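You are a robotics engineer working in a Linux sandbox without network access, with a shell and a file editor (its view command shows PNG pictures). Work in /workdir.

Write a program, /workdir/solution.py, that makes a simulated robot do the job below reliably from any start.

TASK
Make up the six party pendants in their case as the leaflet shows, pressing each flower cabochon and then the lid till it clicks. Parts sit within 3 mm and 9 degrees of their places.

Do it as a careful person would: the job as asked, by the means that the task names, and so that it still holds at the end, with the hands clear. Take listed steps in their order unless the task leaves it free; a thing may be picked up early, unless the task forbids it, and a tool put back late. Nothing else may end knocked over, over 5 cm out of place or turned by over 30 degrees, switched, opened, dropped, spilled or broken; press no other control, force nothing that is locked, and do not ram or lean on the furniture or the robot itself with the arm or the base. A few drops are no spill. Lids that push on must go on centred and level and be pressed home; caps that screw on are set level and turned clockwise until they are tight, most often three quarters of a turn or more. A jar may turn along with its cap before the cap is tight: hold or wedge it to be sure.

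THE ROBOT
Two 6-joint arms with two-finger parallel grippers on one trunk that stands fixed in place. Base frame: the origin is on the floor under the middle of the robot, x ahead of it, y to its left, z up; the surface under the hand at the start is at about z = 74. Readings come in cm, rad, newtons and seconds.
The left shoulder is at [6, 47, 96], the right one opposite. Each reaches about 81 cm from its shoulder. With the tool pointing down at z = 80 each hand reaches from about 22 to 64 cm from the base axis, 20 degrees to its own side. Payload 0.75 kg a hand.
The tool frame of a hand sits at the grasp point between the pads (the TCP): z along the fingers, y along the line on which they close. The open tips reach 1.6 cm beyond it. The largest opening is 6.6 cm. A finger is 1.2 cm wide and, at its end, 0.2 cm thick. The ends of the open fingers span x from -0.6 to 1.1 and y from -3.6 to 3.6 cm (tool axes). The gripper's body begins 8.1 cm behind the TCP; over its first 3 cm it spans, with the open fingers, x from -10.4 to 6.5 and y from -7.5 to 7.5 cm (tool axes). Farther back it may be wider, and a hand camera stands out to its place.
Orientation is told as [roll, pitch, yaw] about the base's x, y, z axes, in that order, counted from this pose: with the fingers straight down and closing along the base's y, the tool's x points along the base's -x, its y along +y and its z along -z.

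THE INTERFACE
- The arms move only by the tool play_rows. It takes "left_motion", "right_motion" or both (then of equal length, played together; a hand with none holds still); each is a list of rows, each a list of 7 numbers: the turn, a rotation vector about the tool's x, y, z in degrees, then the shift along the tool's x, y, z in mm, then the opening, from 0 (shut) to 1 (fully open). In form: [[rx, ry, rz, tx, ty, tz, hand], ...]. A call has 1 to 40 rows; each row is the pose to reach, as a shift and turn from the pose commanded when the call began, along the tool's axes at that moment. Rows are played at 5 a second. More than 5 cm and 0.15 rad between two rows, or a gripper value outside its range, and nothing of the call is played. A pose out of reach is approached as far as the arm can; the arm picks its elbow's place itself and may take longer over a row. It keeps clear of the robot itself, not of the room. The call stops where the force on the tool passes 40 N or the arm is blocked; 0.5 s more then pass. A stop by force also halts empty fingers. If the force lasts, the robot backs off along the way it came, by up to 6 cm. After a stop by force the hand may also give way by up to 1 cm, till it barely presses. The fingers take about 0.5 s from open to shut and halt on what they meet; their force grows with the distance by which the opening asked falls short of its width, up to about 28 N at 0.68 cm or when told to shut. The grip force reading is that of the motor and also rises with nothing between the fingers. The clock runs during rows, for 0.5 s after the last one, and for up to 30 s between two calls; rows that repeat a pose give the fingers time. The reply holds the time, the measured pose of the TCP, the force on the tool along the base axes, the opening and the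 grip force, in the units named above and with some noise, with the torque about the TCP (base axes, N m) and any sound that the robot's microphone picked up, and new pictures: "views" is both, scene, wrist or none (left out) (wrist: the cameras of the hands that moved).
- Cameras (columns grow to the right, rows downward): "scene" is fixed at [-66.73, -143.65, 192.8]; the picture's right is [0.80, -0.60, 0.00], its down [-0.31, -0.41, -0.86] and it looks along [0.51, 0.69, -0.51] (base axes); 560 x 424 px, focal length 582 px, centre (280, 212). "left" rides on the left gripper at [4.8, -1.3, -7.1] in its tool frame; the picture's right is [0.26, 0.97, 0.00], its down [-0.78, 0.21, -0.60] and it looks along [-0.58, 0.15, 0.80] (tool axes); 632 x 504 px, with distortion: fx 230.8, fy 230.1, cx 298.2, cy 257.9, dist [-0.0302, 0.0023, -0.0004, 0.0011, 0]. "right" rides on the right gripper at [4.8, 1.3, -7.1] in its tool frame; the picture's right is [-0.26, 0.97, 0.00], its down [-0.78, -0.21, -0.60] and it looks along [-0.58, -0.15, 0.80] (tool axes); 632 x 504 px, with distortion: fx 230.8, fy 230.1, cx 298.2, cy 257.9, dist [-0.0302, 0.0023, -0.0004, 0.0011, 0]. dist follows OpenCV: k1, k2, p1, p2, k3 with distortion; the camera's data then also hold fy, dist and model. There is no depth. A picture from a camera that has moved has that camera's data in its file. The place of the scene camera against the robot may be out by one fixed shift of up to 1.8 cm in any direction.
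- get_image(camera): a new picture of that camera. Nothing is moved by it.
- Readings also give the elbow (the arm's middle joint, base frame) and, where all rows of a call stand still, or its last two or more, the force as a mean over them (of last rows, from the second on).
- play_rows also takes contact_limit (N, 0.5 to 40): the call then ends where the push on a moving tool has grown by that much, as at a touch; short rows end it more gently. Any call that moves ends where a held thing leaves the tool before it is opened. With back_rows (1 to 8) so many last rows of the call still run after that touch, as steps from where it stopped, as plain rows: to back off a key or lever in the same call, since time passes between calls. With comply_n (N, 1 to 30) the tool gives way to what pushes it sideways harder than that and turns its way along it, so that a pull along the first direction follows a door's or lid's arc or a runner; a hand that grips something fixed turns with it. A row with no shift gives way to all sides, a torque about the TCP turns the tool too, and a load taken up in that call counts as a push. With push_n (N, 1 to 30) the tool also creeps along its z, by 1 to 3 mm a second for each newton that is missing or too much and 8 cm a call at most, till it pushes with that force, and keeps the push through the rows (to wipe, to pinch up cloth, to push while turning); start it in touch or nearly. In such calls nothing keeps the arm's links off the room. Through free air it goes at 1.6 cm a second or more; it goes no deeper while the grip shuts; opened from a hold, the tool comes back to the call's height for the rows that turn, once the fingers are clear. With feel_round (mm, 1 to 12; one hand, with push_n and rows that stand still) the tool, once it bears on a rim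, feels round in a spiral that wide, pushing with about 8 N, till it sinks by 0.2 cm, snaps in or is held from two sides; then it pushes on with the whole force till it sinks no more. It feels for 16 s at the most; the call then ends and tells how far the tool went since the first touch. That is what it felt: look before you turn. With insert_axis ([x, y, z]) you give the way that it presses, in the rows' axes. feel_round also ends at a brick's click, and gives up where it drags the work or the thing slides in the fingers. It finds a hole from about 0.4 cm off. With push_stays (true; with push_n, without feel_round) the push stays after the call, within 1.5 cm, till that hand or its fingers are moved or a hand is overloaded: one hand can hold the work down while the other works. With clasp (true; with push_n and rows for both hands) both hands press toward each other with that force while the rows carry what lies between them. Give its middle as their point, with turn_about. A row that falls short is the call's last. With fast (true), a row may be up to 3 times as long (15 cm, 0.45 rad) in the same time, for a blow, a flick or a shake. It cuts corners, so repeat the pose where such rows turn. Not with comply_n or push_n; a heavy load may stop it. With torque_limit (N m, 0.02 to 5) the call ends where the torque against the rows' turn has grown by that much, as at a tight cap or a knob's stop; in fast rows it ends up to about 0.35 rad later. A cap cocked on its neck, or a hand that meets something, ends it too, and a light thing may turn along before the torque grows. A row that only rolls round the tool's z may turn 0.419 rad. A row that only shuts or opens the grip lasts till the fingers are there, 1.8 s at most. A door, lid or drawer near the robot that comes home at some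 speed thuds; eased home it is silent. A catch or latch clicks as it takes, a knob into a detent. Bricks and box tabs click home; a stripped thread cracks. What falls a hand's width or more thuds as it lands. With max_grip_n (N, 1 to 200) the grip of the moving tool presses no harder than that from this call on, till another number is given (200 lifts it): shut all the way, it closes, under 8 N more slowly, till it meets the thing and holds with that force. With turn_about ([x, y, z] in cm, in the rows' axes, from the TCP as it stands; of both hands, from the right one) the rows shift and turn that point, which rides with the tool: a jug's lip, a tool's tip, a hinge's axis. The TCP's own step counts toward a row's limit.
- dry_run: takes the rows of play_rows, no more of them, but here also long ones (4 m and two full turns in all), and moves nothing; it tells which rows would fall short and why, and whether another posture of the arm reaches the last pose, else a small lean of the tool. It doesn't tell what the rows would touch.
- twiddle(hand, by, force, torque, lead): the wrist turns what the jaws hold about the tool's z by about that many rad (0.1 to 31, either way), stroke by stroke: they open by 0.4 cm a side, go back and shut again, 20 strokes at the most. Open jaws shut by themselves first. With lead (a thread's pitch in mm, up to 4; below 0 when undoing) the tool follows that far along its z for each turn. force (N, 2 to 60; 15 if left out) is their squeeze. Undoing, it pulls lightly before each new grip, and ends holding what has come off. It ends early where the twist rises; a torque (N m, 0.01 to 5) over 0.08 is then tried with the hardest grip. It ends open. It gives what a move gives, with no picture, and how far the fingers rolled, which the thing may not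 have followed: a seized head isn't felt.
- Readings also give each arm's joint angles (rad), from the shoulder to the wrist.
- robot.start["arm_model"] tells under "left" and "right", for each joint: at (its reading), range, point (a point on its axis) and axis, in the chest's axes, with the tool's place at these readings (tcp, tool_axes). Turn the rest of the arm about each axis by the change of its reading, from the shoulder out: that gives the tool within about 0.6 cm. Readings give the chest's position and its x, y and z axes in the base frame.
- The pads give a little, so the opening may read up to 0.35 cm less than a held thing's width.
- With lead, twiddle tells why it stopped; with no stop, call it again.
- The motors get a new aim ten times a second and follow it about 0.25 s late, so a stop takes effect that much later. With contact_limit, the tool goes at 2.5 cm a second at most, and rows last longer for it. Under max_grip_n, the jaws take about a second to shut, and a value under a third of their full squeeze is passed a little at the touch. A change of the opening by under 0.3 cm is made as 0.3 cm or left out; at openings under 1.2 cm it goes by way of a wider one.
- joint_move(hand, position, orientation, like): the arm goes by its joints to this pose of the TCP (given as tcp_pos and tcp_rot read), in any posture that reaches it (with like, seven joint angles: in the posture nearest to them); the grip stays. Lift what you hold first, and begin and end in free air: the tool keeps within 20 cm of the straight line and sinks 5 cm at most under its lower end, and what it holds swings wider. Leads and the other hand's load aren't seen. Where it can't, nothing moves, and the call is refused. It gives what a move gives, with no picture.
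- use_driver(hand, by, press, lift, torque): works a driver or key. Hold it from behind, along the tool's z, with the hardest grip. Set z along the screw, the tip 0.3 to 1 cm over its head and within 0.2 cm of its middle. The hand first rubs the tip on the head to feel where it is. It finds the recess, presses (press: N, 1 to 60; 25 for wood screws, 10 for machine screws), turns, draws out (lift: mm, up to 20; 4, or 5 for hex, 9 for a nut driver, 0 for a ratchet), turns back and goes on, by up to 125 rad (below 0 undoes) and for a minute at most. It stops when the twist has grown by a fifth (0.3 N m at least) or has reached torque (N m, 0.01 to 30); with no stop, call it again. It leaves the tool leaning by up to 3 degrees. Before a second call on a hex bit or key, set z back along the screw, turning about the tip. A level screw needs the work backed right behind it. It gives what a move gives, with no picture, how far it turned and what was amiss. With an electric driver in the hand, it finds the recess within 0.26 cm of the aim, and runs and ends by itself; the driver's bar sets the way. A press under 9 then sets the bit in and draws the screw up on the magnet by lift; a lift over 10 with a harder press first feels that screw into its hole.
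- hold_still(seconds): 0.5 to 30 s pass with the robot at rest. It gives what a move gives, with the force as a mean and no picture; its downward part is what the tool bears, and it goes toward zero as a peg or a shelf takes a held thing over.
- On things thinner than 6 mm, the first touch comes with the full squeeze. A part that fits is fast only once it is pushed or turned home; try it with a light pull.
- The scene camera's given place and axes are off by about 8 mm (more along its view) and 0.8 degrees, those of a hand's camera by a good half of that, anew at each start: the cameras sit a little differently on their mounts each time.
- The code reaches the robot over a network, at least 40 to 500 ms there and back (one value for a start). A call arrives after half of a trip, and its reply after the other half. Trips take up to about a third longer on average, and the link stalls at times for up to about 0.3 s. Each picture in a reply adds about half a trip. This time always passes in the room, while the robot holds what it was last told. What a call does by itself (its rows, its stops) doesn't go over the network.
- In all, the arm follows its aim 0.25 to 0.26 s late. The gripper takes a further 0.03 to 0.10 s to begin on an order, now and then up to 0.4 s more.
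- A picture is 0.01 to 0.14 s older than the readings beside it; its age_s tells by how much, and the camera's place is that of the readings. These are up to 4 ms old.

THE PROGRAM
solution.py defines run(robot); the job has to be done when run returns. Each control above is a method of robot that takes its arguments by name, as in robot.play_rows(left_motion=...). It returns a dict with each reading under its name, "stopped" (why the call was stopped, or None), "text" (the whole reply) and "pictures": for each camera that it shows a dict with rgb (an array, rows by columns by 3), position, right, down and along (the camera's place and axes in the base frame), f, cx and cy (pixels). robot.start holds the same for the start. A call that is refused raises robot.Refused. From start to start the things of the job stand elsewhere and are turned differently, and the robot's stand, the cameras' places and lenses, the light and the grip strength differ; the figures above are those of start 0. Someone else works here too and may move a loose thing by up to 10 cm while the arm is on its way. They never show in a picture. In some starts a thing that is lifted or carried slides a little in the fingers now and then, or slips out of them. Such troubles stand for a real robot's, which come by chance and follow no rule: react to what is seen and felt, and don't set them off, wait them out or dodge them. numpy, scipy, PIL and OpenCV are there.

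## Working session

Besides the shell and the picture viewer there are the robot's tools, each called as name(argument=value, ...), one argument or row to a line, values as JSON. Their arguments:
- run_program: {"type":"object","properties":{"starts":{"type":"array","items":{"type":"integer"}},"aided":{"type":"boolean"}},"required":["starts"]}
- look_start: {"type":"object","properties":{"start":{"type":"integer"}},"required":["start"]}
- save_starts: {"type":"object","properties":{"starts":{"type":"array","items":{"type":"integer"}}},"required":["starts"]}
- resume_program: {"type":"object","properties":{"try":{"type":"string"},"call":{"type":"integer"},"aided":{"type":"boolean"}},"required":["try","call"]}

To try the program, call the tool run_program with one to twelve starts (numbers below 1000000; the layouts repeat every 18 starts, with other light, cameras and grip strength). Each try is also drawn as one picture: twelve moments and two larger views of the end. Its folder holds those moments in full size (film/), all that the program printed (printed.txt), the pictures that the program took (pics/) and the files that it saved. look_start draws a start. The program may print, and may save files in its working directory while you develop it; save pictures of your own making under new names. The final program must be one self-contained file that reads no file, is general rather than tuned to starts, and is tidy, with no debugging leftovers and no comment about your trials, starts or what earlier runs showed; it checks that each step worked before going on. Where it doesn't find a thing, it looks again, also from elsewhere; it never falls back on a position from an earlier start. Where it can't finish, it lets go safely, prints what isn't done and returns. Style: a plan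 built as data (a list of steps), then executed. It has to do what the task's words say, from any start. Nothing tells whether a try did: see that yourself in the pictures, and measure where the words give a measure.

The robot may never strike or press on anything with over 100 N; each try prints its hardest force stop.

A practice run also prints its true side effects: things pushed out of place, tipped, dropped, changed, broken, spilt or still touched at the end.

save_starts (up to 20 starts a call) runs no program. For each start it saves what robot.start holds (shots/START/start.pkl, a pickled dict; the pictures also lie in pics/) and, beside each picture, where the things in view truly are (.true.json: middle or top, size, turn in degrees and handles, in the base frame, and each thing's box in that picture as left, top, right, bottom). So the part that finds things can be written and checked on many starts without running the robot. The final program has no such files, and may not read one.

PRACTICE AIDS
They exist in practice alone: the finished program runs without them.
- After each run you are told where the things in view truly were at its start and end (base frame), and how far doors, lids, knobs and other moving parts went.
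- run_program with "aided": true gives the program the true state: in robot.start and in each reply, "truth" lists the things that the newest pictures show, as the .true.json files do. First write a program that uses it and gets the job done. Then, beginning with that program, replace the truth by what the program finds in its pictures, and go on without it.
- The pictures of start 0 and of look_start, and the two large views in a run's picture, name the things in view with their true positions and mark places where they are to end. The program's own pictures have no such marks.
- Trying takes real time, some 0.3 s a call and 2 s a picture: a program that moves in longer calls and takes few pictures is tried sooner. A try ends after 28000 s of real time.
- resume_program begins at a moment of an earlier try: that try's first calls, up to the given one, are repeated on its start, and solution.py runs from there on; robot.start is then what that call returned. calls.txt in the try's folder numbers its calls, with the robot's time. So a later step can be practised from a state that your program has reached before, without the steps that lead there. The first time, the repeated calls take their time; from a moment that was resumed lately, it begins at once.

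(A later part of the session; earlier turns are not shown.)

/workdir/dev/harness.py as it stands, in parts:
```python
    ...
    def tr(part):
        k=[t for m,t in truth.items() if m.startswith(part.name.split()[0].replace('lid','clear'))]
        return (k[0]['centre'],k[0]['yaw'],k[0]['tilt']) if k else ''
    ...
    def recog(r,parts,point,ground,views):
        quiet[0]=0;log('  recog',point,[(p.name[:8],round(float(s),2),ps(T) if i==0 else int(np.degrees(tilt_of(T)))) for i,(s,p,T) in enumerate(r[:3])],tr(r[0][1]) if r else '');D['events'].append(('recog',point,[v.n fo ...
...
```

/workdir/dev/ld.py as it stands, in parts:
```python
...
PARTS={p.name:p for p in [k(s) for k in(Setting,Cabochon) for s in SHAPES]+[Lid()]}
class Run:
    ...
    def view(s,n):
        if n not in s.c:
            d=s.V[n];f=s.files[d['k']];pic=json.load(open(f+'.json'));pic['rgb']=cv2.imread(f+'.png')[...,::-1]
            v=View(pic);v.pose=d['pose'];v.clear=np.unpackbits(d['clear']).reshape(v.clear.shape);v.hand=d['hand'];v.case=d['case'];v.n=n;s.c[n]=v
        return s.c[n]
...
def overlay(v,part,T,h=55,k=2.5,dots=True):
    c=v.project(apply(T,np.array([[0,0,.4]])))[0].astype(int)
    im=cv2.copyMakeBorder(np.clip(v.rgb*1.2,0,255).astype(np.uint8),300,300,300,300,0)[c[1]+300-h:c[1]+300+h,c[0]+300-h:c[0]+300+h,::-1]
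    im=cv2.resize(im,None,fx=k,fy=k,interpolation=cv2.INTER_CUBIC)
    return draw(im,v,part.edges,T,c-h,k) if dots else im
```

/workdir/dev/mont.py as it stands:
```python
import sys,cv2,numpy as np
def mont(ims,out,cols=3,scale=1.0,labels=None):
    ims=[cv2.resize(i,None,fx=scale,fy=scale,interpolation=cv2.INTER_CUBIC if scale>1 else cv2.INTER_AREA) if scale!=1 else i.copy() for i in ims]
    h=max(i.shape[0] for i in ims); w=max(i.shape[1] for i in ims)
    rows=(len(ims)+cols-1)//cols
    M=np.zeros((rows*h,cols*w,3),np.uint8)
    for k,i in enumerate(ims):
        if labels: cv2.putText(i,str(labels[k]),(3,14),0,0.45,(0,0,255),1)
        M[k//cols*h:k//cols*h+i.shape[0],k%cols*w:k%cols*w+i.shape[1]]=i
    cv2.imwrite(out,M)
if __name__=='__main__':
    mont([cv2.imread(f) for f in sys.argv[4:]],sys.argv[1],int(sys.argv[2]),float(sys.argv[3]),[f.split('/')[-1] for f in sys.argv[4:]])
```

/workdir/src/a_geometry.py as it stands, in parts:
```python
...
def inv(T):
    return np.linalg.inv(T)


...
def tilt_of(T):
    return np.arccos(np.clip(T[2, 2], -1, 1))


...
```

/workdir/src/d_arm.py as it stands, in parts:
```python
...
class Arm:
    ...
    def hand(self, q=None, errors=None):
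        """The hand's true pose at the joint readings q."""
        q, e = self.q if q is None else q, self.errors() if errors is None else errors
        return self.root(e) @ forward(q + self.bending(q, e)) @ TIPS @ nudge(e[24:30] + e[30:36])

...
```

```bash
cd /workdir; cat > dev/s.sh <<'E'
#!/bin/bash
# brief log
cd /workdir; for d in "$@"; do for f in runs/$d*/out.txt; do echo "== $f"; grep -E "PRINT|plan |SLID|False|!!.* stopped|END|recog.*(\[\]|, [01]\.[0-2][0-9]?, '\()" $f | grep -v "plan.* 0\.[0-9] .*direct" | uniq -f1 | cut -c1-${W:-170} | sed 's/np\.//g; s/array//g'| head -${N:-40}; done; done
E
chmod +x dev/s.sh; dev/s.sh 017_start2; N=14 dev/s.sh 017_start5;  N=14 dev/s.sh 017_start0; grep -B8 -A3 "blue cabochon is not" runs/017_start2/out.txt | cut -c1-170; grep -A30 "plan lid" runs/017_start2/out.txt | cut -c1-150; grep "DONE press" runs/017_start2/out.txt | cut -c1-150
```

```text
== runs/017_start2/out.txt
[290]   plan oval setting (8.00 23.32 -0.02 y-35 t0) 1.2 left 90 0.0 stop (-13.32 -6.00 0.33 y0 t180) ([51.7, 27.1, 75.5], -125.0, 0)
[346]   plan triangle setting (13.70 34.36 -0.11 y93 t24) 1.3 left 60 0.0 stop (-13.32 -6.00 0.33 y0 t180) ([57.2, 39.1, 75.0], 3.0, 24)
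[362]    !! left None stopped in row 17 (left hand): the held thing left the tool; the commanded pose is now the measured one [-3.0, 5.3, -0.8] [-8.82 -3.04  3.77] 0.0
[362] PRINT lay the triangle setting in its recess: the left arm was held up (stopped in row 17 (left hand): the held thing left the tool; the commanded pose is now the m
[423]    reg right False (True_, 2, ([55]), ([51])) (3.46 0.07 0.00 y0 t0)
[425]    reg right False (True_, 2, ([58]), ([51])) (3.46 0.07 0.00 y0 t0)
[425]   plan red cabochon (-13.08 -30.35 0.01 y-127 t1) 1.0 right 0 0.0 stop (-13.32 -5.99 0.38 y0 t180) ([30.4, -26.3, 75.7], -175.0, 0)
[437]    reg right False (True_, 2, ([18]), ([18])) (1.81 -1.50 0.00 y-1 t0)
[463]    SLID [ 0.04 -0.02 -0.04  0.    0.06  0.  ]
[470]    SLID [-0.01 -0.    0.01 -0.02 -0.08  0.  ]
[490]    settle False 20 [ 0.05 -0.04 -0.13 -0.06 -0.04 -0.  ]
[509]    SLID [-0.07  0.01  0.1  -0.01 -0.02  0.  ]
[529]    settle False 20 [-0.    0.03  0.13 -0.06 -0.06 -0.  ]
[552]   plan yellow cabochon (-11.51 -23.44 0.05 y139 t0) 1.0 right 0 0.0 stop (-13.32 -6.00 0.38 y0 t180) ([32.0, -19.4, 75.7], 139.0, 0)
[633] PRINT put the blue cabochon on: the blue cabochon is not where it was
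[716]    SLID [ 0.04 -0.02 -0.17 -0.01  0.04  0.01]
[736]    settle False 20 [-0.02 -0.07 -0.11 -0.06  0.05 -0.  ]
[737]    SLID [0.03 0.05 0.11 0.02 0.02 0.  ]
[751]    SLID [-0.    0.09 -0.13 -0.03  0.08 -0.02]
[771]    settle False 20 [ 0.04 -0.01 -0.14 -0.08  0.04  0.  ]
[772]    SLID [ 0.06  0.06 -0.21  0.03 -0.11 -0.01]
[813]    SLID [-0.01  0.01  0.06  0.   -0.25  0.11]
[833]    settle False 20 [-0.07  0.    0.09 -0.14  0.08 -0.02]
[854]    settle False 20 [ 0.08  0.04 -0.11 -0.13  0.08 -0.02]
[855]    SLID [-0.02  0.02 -0.04  0.01 -0.02 -0.04]
[875]    settle False 20 [ 0.13  0.01  0.01 -0.13  0.08 -0.02]
[988] PRINT All six pendants are made up and the case is shut.
[988] END 1761.5 cpu 65
== runs/017_start5/out.txt
[168]    reg left False (True_, 2, ([52]), ([50])) (3.52 0.01 0.00 y0 t0)
[195]   plan teardrop setting (14.48 -6.23 -0.01 y-101 t0) 6.0 left 165 -0.8 stop (-13.12 -8.89 0.53 y30 t151) ([62.9, 2.5, 75.5], 169.0, 0)
[206]    !! left None stopped in row 4 (left hand): the held thing left the tool; the commanded pose is now the measured one [-9.5, 8.0, -0.4] [14.92 -6.32  4.1 ] 0.0
[206] PRINT lay the teardrop setting in its recess: the left arm was held up (stopped in row 4 (left hand): the held thing left the tool; the commanded pose is now the me
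[216] PRINT lay the teardrop setting in its recess: the right arm cannot reach that far
[256] PRINT Not done: lay the teardrop setting in its recess; lay the hexagon setting in its recess; lay the oval setting in its recess; lay the triangle setting in its r
[256] END 502.1 cpu 52
== runs/017_start0/out.txt
[154]    SLID [ 0.06 -0.01 -0.    0.   -0.05  0.  ]
[166]    reg left False (True_, 2, ([62]), ([62])) (3.51 0.04 0.00 y0 t0)
[198]    SLID [-0.74 -0.04 -0.21  0.09  0.82  0.07]
[199] PRINT lay the square setting in its recess: the left arm cannot reach that far
[252]    reg left False (True_, 2, ([70]), ([67])) (3.50 0.03 0.00 y0 t0)
[252]   plan teardrop setting (-16.79 27.99 -1.11 y-67 t0) 2.8 left 165 0.0 stop (-13.30 20.98 0.33 y0 t180) ([26.8, 31.7, 74.4], -157.0, 0)
[263]    SLID [ 0.15 -0.11 -0.14 -0.06 -0.14 -0.03]
[311]    SLID [-0.08  0.01  0.43  0.02  0.06  0.  ]
[340]   plan oval setting (-15.57 14.41 -0.30 y160 t25) 1.5 left 270 0.3 stop (-13.14 -9.00 0.45 y180 t163) ([27.4, 18.5, 75.0], 72.0, 25)
[355]    SLID [-0.01  0.02 -0.    0.02  0.09 -0.01]
[390]   plan triangle setting (2.63 25.74 -0.00 y13 t0) 1.0 left 60 0.0 stop (-13.32 -6.00 0.33 y0 t180) ([46.7, 29.8, 75.5], -78.0, 0)
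[477]   plan red cabochon (-6.29 -32.06 0.03 y21 t1) 1.0 right 0 0.0 stop (-13.32 -5.99 0.38 y0 t180) ([37.2, -28.0, 75.7], 127.0, 0)
[517]    SLID [ 0.26 -0.05 -0.36 -0.01  0.04 -0.  ]
[520]    SLID [-0.09  0.02  0.09 -0.03 -0.03  0.01]
[618]    push 0 [ 0.05  0.11 -0.15] [0.9, -2.0, 7.3]
[620] DONE press the yellow cabochon home t=1150 ([46.6, 12.5, 76.8], 1.0, 0) case [46.9, 4.1, 75.8] (3.44 0.10 0.00 y0 t0)
[620]   plan blue cabochon (13.46 -14.38 0.02 y-15 t0) 0.9 right 300 0.5 direct ([57.0, -10.3, 75.7], -104.0, 0)
[625]    m blue cab [-0.01  0.03 -0.01 -0.    0.    0.01] [1.]
[627]    m blue cab [ 0.01  0.   -0.01 -0.    0.   -0.01] [1.]
[629]    settle True 2 [-0.03  0.1   0.14 -0.01  0.    0.01]
[631]    settle True 1 [ 0.02 -0.11 -0.04  0.01  0.   -0.  ]
[633]    m blue cab [ 0.2  -0.08 -0.01 -0.   -0.   -0.02] [0.46]
[633] PRINT put the blue cabochon on: the blue cabochon is not where it was
[638]   spots [[3, 10], [3, -8], [2, 4], [2, -14], [9, -7], [14, -20], [3, 15], [14, -14], [4, -2], [-9, 33]]
[644]   recog [ 13.5  -14.25] [('blue cab', 1.88, '(13.44 -14.30 0.02 y-15 t0)'), ('blue cab', 1.79, 0), ('blue cab', 0.56, 16)] ([57.0, -10.3, 75.7], -105.0, 0)
[644]   plan blue cabochon (13.44 -14.30 0.02 y-15 t0) 1.4 right 300 0.5 direct ([57.0, -10.3, 75.7], -105.0, 0)
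[938]   plan lid (-7.51 0.00 -0.02 y-0 t1) 0.2 left 180 0.1 direct ([36.0, 4.0, 76.2], -90.0, 0)
[941]    m lid [ 0.03  0.07  0.01 -0.   -0.   -0.  ] [0.77]
[943]    m lid [ 0.01  0.04  0.01 -0.   -0.   -0.  ] [0.8]
[944]    settle True 1 [-0.04 -0.08 -0.19  0.    0.01  0.  ]
[946]    settle True 1 [-0.02  0.07  0.02 -0.   -0.    0.  ]
[948]    m lid [ 0.04  0.01  0.02  0.   -0.    0.  ] [0.85]
[950]    m lid [ 0.01 -0.   -0.01 -0.   -0.    0.  ] [0.95]
[950]   picked 5.81 5.90 [ 0.    0.    0.1   0.01 -0.    0.  ]
[956]    m lid [ 0.   -0.21  0.    0.   -0.    0.  ] [0.94 1.  ]
[959]    m lid [ 0.   -0.01 -0.   -0.   -0.   -0.  ] [0.94 1.  ]
[964]    settle True 5 [ 0.03 -0.03 -0.03 -0.   -0.    0.  ]
[966]    m lid [ 0.    0.01 -0.    0.   -0.    0.  ] [0.97 1.  ]
[966]   release ([46.8, 4.0, 77.8], 90.0, 0)
[970]    m lid [ 0.02 -0.01 -0.05 -0.    0.    0.  ] [0.92 1.  ]
[970]   seated ([46.8, 4.0, 76.9], 90.0, 0)
[970] DONE put the lid on t=1718 ([46.8, 4.0, 76.9], 90.0, 0) case [46.8, 4.0, 75.8] (3.37 0.01 0.00 y-0 t0)
[977]    settle True 1 [ 0.09  0.04 -0.23  0.    0.   -0.  ]
[979]    push 3 [ 0.07  0.04 -0.03] [5.7, -7.4, 7.5]
[980]    push 8 [ 0.05  0.09 -0.03] [-11.7, 14.6, 9.3]
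[981]    push 12 [ 0.05  0.09 -0.06] [17.6, -17.8, 16.3]
[982]    push 16 [ 0.02  0.1  -0.05] [5.8, -4.2, 16.2]
[983]    !! left snap None [12.4, -11.3, 20.2] [3.63 0.01 2.86] 0.0
[983]    push 20 [-0.01  0.15 -0.16] [12.4, -11.3, 20.2]
[984]    push 0 [-0.11  0.26 -0.11] [-19.7, 20.3, 2.4]
[986] DONE press the lid home t=1753 ([46.8, 4.1, 76.8], 90.0, 0) case [46.8, 4.1, 75.8] (3.37 0.01 0.00 y-0 t0)
[988] DONE take the hands away t=1762 case [46.8, 4.1, 75.8] (3.37 0.01 0.00 y-0 t0)
[988] PRINT All six pendants are made up and the case is shut.
[988] END 1761.5 cpu 65
[552] DONE press the red cabochon home t=1030 ([46.5, 18.1, 76.8], -48.0, 0) case [46.9, 4.1, 75.8] (3.46 0.09 0.00 y0 t0)
[620] DONE press the yellow cabochon home t=1150 ([46.6, 12.5, 76.8], 1.0, 0) case [46.9, 4.1, 75.8] (3.44 0.10 0.00 y0 t0)
[690] DONE press the blue cabochon home t=1284 ([46.5, 6.9, 76.8], -89.0, 0) case [46.9, 4.1, 75.8] (3.44 0.09 0.00 y0 t0)
[792] DONE press the pink cabochon home t=1437 ([46.5, 1.3, 76.8], -91.0, 0) case [46.9, 4.1, 75.8] (3.42 0.10 0.00 y0 t0)
[899] DONE press the purple cabochon home t=1594 ([46.5, -4.4, 76.8], -89.0, 0) case [46.9, 4.0, 75.8] (3.40 0.11 0.00 y0 t0)
[938] DONE press the green cabochon home t=1662 ([46.5, -9.9, 76.8], -91.0, 0) case [46.8, 4.0, 75.8] (3.39 0.04 0.00 y0 t0)
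[986] DONE press the lid home t=1753 ([46.8, 4.1, 76.8], 90.0, 0) case [46.8, 4.1, 75.8] (3.37 0.01 0.00 y-0 t0)
```

```bash
cd /workdir; grep -A12 -m1 "plan blue" runs/017_start0/out.txt | cut -c1-170; grep -A26 "plan teardrop" runs/017_start5/out.txt | cut -c1-170; ls runs/017_start5/film; grep -B12 -A6 "0.82 0.07\|0.82  0.07" runs/017_start0/out.txt | cut -c1-150
```

```text
[632]   plan blue cabochon (15.18 -16.07 -0.25 y154 t41) 4.0 right 300 -1.0 stop (-13.04 -6.07 0.62 y-15 t146) ([59.1, -12.0, 75.3], 68.0, 42)
[636]    m blue cab [ 0.07 -0.03  0.04  0.05 -0.05 -0.  ] [0.7]
[638]    m blue cab [ 0.01  0.01 -0.01  0.02 -0.01  0.  ] [0.65]
[640]    settle True 2 [ 0.1  -0.06 -0.12 -0.01 -0.01 -0.  ]
[640] PRINT put the blue cabochon on: the right arm cannot reach that far
[641]   plan blue cabochon (15.15 -16.02 -0.19 y155 t46) 4.6 right 120 1.1 stop (-13.20 -29.61 0.65 y-105 t140) ([59.1, -12.0, 75.3], 68.0, 42)
[641] PRINT put the blue cabochon on: the right arm cannot reach that far
[642]   plan blue cabochon (15.15 -16.02 -0.19 y155 t46) 4.9 right 300 -1.1 stop (-12.97 -6.00 0.65 y0 t140) ([59.1, -12.0, 75.3], 68.0, 42)
[642] PRINT put the blue cabochon on: the right arm cannot reach that far
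[643]   plan blue cabochon (15.15 -16.02 -0.19 y155 t46) 5.1 right 120 1.1 stop (-13.20 -29.61 0.65 y-105 t140) ([59.1, -12.0, 75.3], 68.0, 42)
[643] PRINT put the blue cabochon on: the right arm cannot reach that far
[644]   plan blue cabochon (15.15 -16.02 -0.19 y155 t46) 5.4 right 300 -1.1 stop (-12.97 -6.00 0.65 y0 t140) ([59.1, -12.0, 75.3], 68.0, 42)
[644] PRINT put the blue cabochon on: the right arm cannot reach that far
[195]   plan teardrop setting (14.48 -6.23 -0.01 y-101 t0) 6.0 left 165 -0.8 stop (-13.12 -8.89 0.53 y30 t151) ([62.9, 2.5, 75.5], 169.0, 0)
[198]    m teardrop [-0.04 -0.03  0.    0.    0.    0.01] [0.99]
[200]    m teardrop [-0.01 -0.01  0.   -0.   -0.   -0.  ] [0.93]
[201]    settle True 1 [ 0.22  0.01  0.   -0.    0.   -0.  ]
[203]    settle True 1 [-0.08  0.01 -0.03  0.02 -0.01 -0.  ]
[205]    m teardrop [ 0.02 -0.    0.   -0.01 -0.   -0.01] [0.83]
[206]    !! left None stopped in row 4 (left hand): the held thing left the tool; the commanded pose is now the measured one [-9.5, 8.0, -0.4] [14.92 -6.32  4.1 ] 0.0
[206] PRINT lay the teardrop setting in its recess: the left arm was held up (stopped in row 4 (left hand): the held thing left the tool; the commanded pose is now the me
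[214]   spots [[3, 9], [3, 15], [13, 0], [7, -22], [-6, -31], [18, -8], [14, -17], [13, 10], [-14, -35]]
[216] PRINT lay the teardrop setting in its recess: the right arm cannot reach that far
[220]   spots [[3, 10], [3, 16], [13, 0], [14, 10], [-14, 0], [6, -22], [18, -8], [13, -17], [9, -36], [-7, 20], [-11, 20], [2, 33], [-8, -17], [-5, -30]]
[220] PRINT lay the teardrop setting in its recess: the right arm cannot reach that far
[223]   spots [[3, 10], [3, 16], [13, 0], [14, 10], [-14, 0], [6, -22], [18, -8], [13, -17], [9, -36], [-7, 20], [-11, 20], [-5, -30], [-8, -17], [1, 33]]
[223] PRINT lay the teardrop setting in its recess: the right arm cannot reach that far
[226]   spots [[3, 10], [3, 16], [13, 0], [14, 10], [-14, 0], [6, -22], [18, -8], [13, -17], [9, -36], [-11, 20], [-7, 20], [2, 33], [-7, -17]]
[226] PRINT lay the teardrop setting in its recess: the right arm cannot reach that far
[229]   spots [[3, 10], [3, 16], [13, 0], [14, 10], [-14, 0], [6, -22], [18, -8], [13, -16], [9, -36], [-7, 20], [-11, 20], [-9, -17], [2, 33], [-5, -30]]
[229] PRINT lay the teardrop setting in its recess: the right arm cannot reach that far
[232]   spots [[3, 10], [3, 16], [13, 0], [14, 10], [-14, 0], [7, -22], [18, -8], [13, -17], [9, -36], [-5, -30], [-7, 20], [-11, 20], [2, 33], [-7, -17], [-9, -17]]
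[232] PRINT lay the teardrop setting in its recess: the right arm cannot reach that far
[235]   spots [[3, 10], [3, 16], [13, 0], [14, 10], [-14, 0], [7, -22], [18, -8], [13, -17], [9, -36], [-7, 20], [-11, 20], [-5, -30], [2, 33], [-9, -17]]
[235] PRINT lay the teardrop setting in its recess: the right arm cannot reach that far
[238]   spots [[3, 10], [3, 16], [13, 0], [14, 10], [-14, 0], [6, -22], [18, -8], [13, -17], [9, -36], [-7, 20], [-11, 20], [-5, -30], [2, 33], [-8, -17]]
[238] PRINT lay the teardrop setting in its recess: the right arm cannot reach that far
[241]   spots [[3, 10], [3, 16], [13, 0], [14, 10], [-14, 0], [7, -22], [18, -8], [13, -17], [9, -36], [-5, -30], [-7, 20], [-11, 20], [2, 33], [-9, -17]]
[241] PRINT lay the teardrop setting in its recess: the right arm cannot reach that far
[244]   spots [[3, 10], [3, 16], [13, 0], [14, 10], [-14, 0], [6, -22], [18, -8], [13, -17], [9, -36], [-7, 20], [-11, 20], [-5, -30], [-8, -17], [2, 33]]
00_0s.png
01_28s.png
02_54s.png
03_78s.png
04_101s.png
05_133s.png
06_166s.png
07_217s.png
08_277s.png
09_330s.png
10_412s.png
11_502s.png
[171]    m square s [-0.   -0.01 -0.    0.   -0.   -0.  ] [0.99]
[173]    settle True 2 [ 0.1  -0.05  0.04 -0.01 -0.01  0.  ]
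[176]    settle True 2 [ 0.08 -0.02  0.09 -0.   -0.   -0.  ]
[178]    m square s [-0.09 -0.01  0.09  0.    0.01  0.  ] [0.93]
[180]    still square s  [0.82]
[180]   picked 2.92 3.02 [-0.01 -0.01  0.04  0.   -0.   -0.  ]
[183]    still square s  [0.9]
[185]    still square s  [0.96]
[197]    settle True 12 [ 0.06  0.01 -0.    0.    0.01 -0.01]
[198]    still square s  [0.32]
[198]    m square s [ 0.05  0.01 -0.04  0.    0.06  0.01] [0.41]
[198]    m square s [-0.44  0.05  0.51  0.07 -0.82 -0.09] [0.57]
[198]    SLID [-0.74 -0.04 -0.21  0.09  0.82  0.07]
[199] PRINT lay the square setting in its recess: the left arm cannot reach that far
[204]    settle True 1 [-0.14 -0.03 -0.01  0.   -0.    0.  ]
[209]   spots [[2, 26], [14, -28], [13, 8], [11, 22], [-13, 0], [3, 14], [-16, 14], [1, -30], [16, -16], [-11, 18], [9, -33], [5, -33]]
[215]   recog [12.75  7.75] [('square s', 1.62, '(12.78 7.57 -0.03 y135 t0)'), ('square s', 1.53, 0), ('square s', 1.53, 0)] ([56.0, 11.8, 75.5], 45.0
[215]   plan square setting (12.78 7.57 -0.03 y135 t0) 0.5 left 90 0.2 direct ([56.0, 11.8, 75.5], 45.0, 0)
[219]    m square s [ 0.04  0.01 -0.01 -0.    0.    0.  ] [1.]
```

View /workdir/runs/017_start5/film.png

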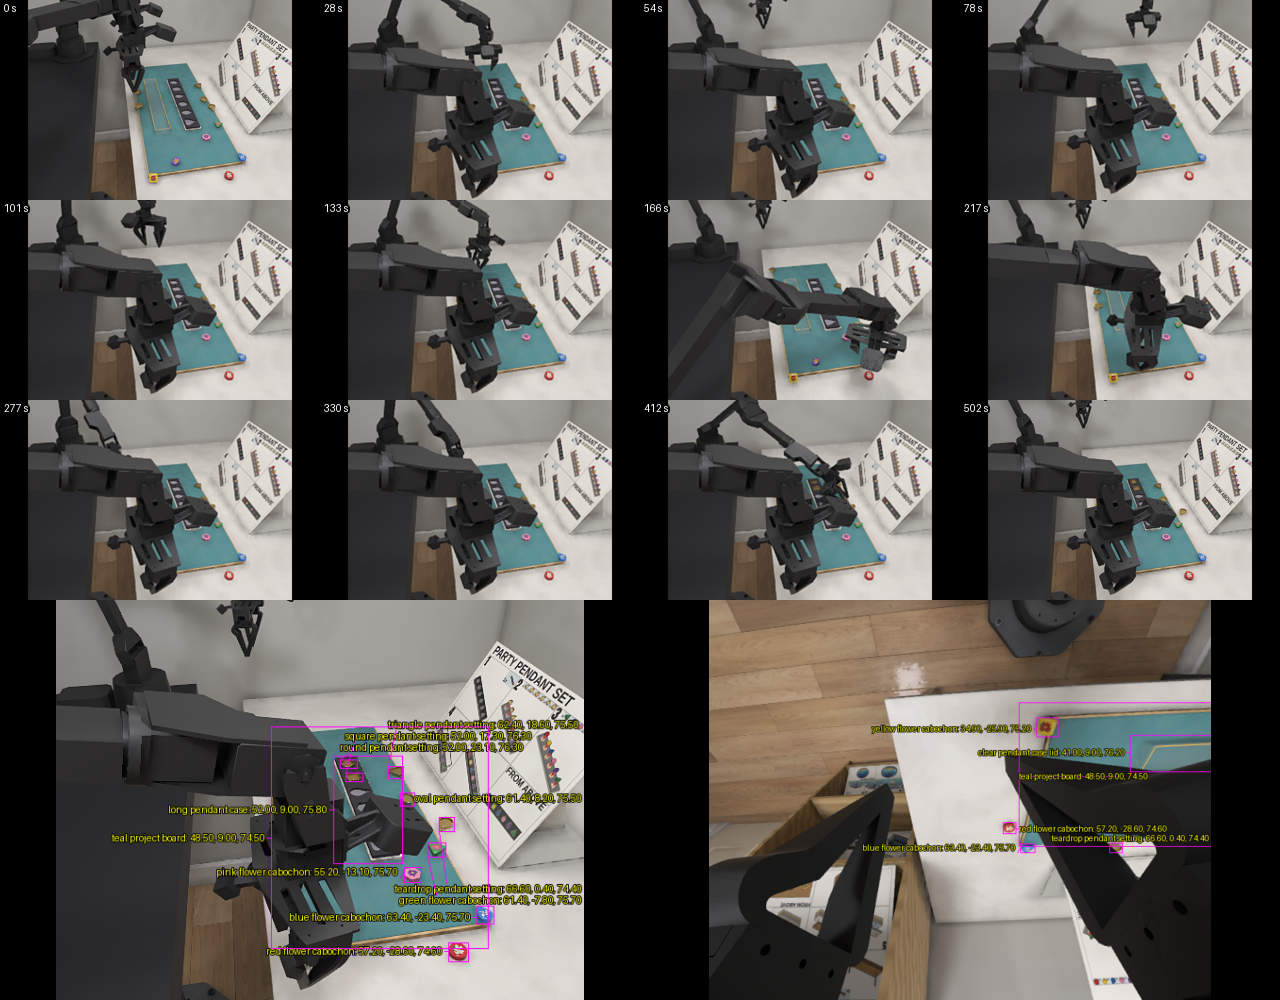

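```bash
cd /workdir/dev; cat > q1.py <<'E'
from ld import *
R=Run(sys.argv[1]);want=list(map(int,sys.argv[2:]));ims=[];lab=[];last={}
for e in R.E:
    if e[0]=='measure' and e[3][0] in want and len(e[3])==1: last[e[3][0]]=e
for n,e in last.items():
    v=R.view(n);ims.append(overlay(v,PARTS[e[1]],e[4]));lab.append(n);H=inv(v.hand)@e[4];tr=R.V[n]['truth'];t=[t for k,t in tr.items() if k.startswith(e[1].split()[0])][0]
    print(n,e[1][:6],H[:3,3],H[:3,2],'z %.2f tilt %.0f'%(e[4][2,3],np.degrees(tilt_of(e[4]))),'true z %.2f'%(t['centre'][2]-(75.5 if 'sett' in e[1] else 75.7)),t['tilt'],'hand z %.2f'%v.hand[2,3])
mont(ims,'/tmp/o.png',4,1,lab)
E
sed -n '/^\[70[0-9]\]/,/^\[78/p' ../runs/017_start2/out.txt | cut -c1-100 | head -40; sed -n '/plan purple/,/seated/p' ../runs/017_start2/out.txt | cut -c1-100 | tail -n +6
```

```text
[701]    settle True 2 [-0.15 -0.05  0.03  0.01 -0.02 -0.  ]
[703]    m pink cab [ 0.05 -0.01  0.01  0.   -0.    0.  ] [1.]
[705]    still pink cab  [1.]
[705]   picked 2.48 2.57 [-0.06 -0.09  0.11 -0.01  0.02 -0.01]
[707]    still pink cab  [0.89]
[709]    still pink cab  [0.89]
[715]    settle True 6 [ 0.02  0.03 -0.02 -0.05  0.03 -0.01]
[716]    still pink cab  [0.66]
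[716]    m pink cab [ 0.03  0.02  0.16 -0.03  0.02 -0.01] [0.9]
[716]    SLID [ 0.04 -0.02 -0.17 -0.01  0.04  0.01]
[736]    settle False 20 [-0.02 -0.07 -0.11 -0.06  0.05 -0.  ]
[737]    still pink cab  [0.45]
[737]    m pink cab [-0.08 -0.04 -0.09 -0.02 -0.    0.  ] [0.71]
[737]    m pink cab [ 0.27  0.26  0.22  0.47 -0.39 -0.01] [0.51]
[737]    SLID [0.03 0.05 0.11 0.02 0.02 0.  ]
[750]    settle True 13 [ 0.03  0.05 -0.01 -0.06  0.03  0.01]
[751]    still pink cab  [0.53]
[751]    m pink cab [ 0.01 -0.02  0.04 -0.03  0.03 -0.  ] [0.61]
[751]    m pink cab [-0.08  0.08  0.11 -0.05  0.07  0.  ] [0.87]
[751]    SLID [-0.    0.09 -0.13 -0.03  0.08 -0.02]
[771]    settle False 20 [ 0.04 -0.01 -0.14 -0.08  0.04  0.  ]
[772]    still pink cab  [0.63]
[772]    m pink cab [-0.04  0.08  0.24  0.09 -0.08  0.02] [0.92]
[772]    SLID [ 0.06  0.06 -0.21  0.03 -0.11 -0.01]
[772]   release ([46.6, 1.5, 77.2], -90.0, 3)
[779]    m pink cab [-0.05  0.07 -0.05 -0.03  0.   -0.03] [0.88 0.81 0.65]
[779]   seated ([46.6, 1.3, 76.9], -92.0, 0)
[779] DONE put the pink cabochon on t=1408 ([46.6, 1.3, 76.9], -92.0, 0) case [46.9, 4.1, 75.8] (3.4
[786]    settle True 2 [ 0.06  0.04 -0.13  0.    0.01  0.  ]
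[804]    m purple c [ 0.03 -0.11 -0.03 -0.02 -0.02  0.03] [0.83]
[806]    still purple c  [0.76]
[806]   picked 2.07 2.22 [-0.05  0.    0.05 -0.01 -0.02  0.03]
[809]    still purple c  [0.92]
[811]    still purple c  [0.8]
[812]    settle True 1 [ 0.02  0.06 -0.07  0.   -0.   -0.  ]
[813]    still purple c  [0.34]
[813]    m purple c [ 0.04  0.03  0.13 -0.01  0.16 -0.01] [0.81]
[813]    m purple c [-0.1   0.01 -0.02  0.02  0.25 -0.11] [0.82]
[813]    SLID [-0.01  0.01  0.06  0.   -0.25  0.11]
[833]    settle False 20 [-0.07  0.    0.09 -0.14  0.08 -0.02]
[834]    still purple c  [0.75]
[854]    settle False 20 [ 0.08  0.04 -0.11 -0.13  0.08 -0.02]
[855]    still purple c  [0.69]
[855]    m purple c [-0.04 -0.03  0.04 -0.    0.02  0.04] [0.85]
[855]    m purple c [-0.25 -0.    0.   -0.22  0.71  0.01] [0.59]
[855]    SLID [-0.02  0.02 -0.04  0.01 -0.02 -0.04]
[875]    settle False 20 [ 0.13  0.01  0.01 -0.13  0.08 -0.02]
[876]    still purple c  [0.82]
[876]   release ([46.7, -4.2, 77.6], -86.0, 12)
[883]    m purple c [ 0.1  -0.12 -0.05  0.01 -0.03 -0.02] [1.   0.77 0.75]
[883]   seated ([46.7, -4.4, 76.9], -91.0, 0)
```

```bash
cd /workdir/dev; python3 q1.py 017_start2 705 709 716 737 751 772 806 811 813 834 855 876; cp /tmp/o.png /tmp/o1.png; python3 q1.py 017_start0 185 198 263 311; python3 -c "
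import cv2,numpy as np;cv2.imwrite('/tmp/o.png',np.vstack([cv2.imread('/tmp/o1.png'),cv2.imread('/tmp/o.png')]))"
```

```text
705 pink c [-0.36  0.    0.34] [ 0.46 -0.01 -0.89] z 4.02 tilt 1 true z 4.00 1 hand z 4.49
709 pink c [-0.38  0.01  0.35] [ 0.46 -0.01 -0.89] z 2.46 tilt 0 true z 2.40 0 hand z 2.95
716 pink c [-0.31 -0.01  0.19] [ 0.43 -0.01 -0.9 ] z 1.99 tilt 6 true z 1.80 3 hand z 2.32
737 pink c [-0.54 -0.13 -0.17] [ 0.86  0.09 -0.5 ] z 1.92 tilt 30 true z 1.60 2 hand z 2.04
751 pink c [-0.26  0.15  0.19] [ 0.34 -0.04 -0.94] z 1.89 tilt 8 true z 1.70 1 hand z 2.18
772 pink c [-0.23  0.21 -0.05] [ 0.45 -0.01 -0.89] z 1.91 tilt 2 true z 1.50 3 hand z 1.97
806 purple [-0.15  0.    0.36] [ 0.08 -0.01 -1.  ] z 3.42 tilt 1 true z 3.40 1 hand z 3.79
811 purple [-0.16  0.    0.35] [ 0.08 -0.   -1.  ] z 2.16 tilt 1 true z 2.20 0 hand z 2.52
813 purple [-0.25 -0.01  0.37] [ 0.32  0.02 -0.95] z 1.74 tilt 15 true z 1.80 0 hand z 2.13
834 purple [-0.25 -0.01  0.37] [ 0.32  0.02 -0.95] z 1.88 tilt 9 true z 1.90 12 hand z 2.29
855 purple [-0.49 -0.03  0.28] [ 0.86 -0.14 -0.48] z 1.74 tilt 50 true z 1.80 11 hand z 2.13
876 purple [-0.28  0.01  0.31] [ 0.34  0.02 -0.94] z 1.87 tilt 9 true z 1.90 12 hand z 2.24
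185 square [0.14 0.02 0.35] [-0.2  -0.   -0.98] z 2.08 tilt 0 true z 2.20 1 hand z 2.45
198 square [-0.4  -0.03 -0.06] [-0.85  0.03 -0.52] z 2.06 tilt 47 true z 1.40 1 hand z 1.92
263 teardr [ 0.23 -0.06  0.46] [ 0.18 -0.07 -0.98] z 2.77 tilt 11 true z 2.60 0 hand z 3.23
311 hexago [-0.28  0.02  0.6 ] [ 0.14 -0.   -0.99] z 2.51 tilt 3 true z 2.60 2 hand z 3.15
```

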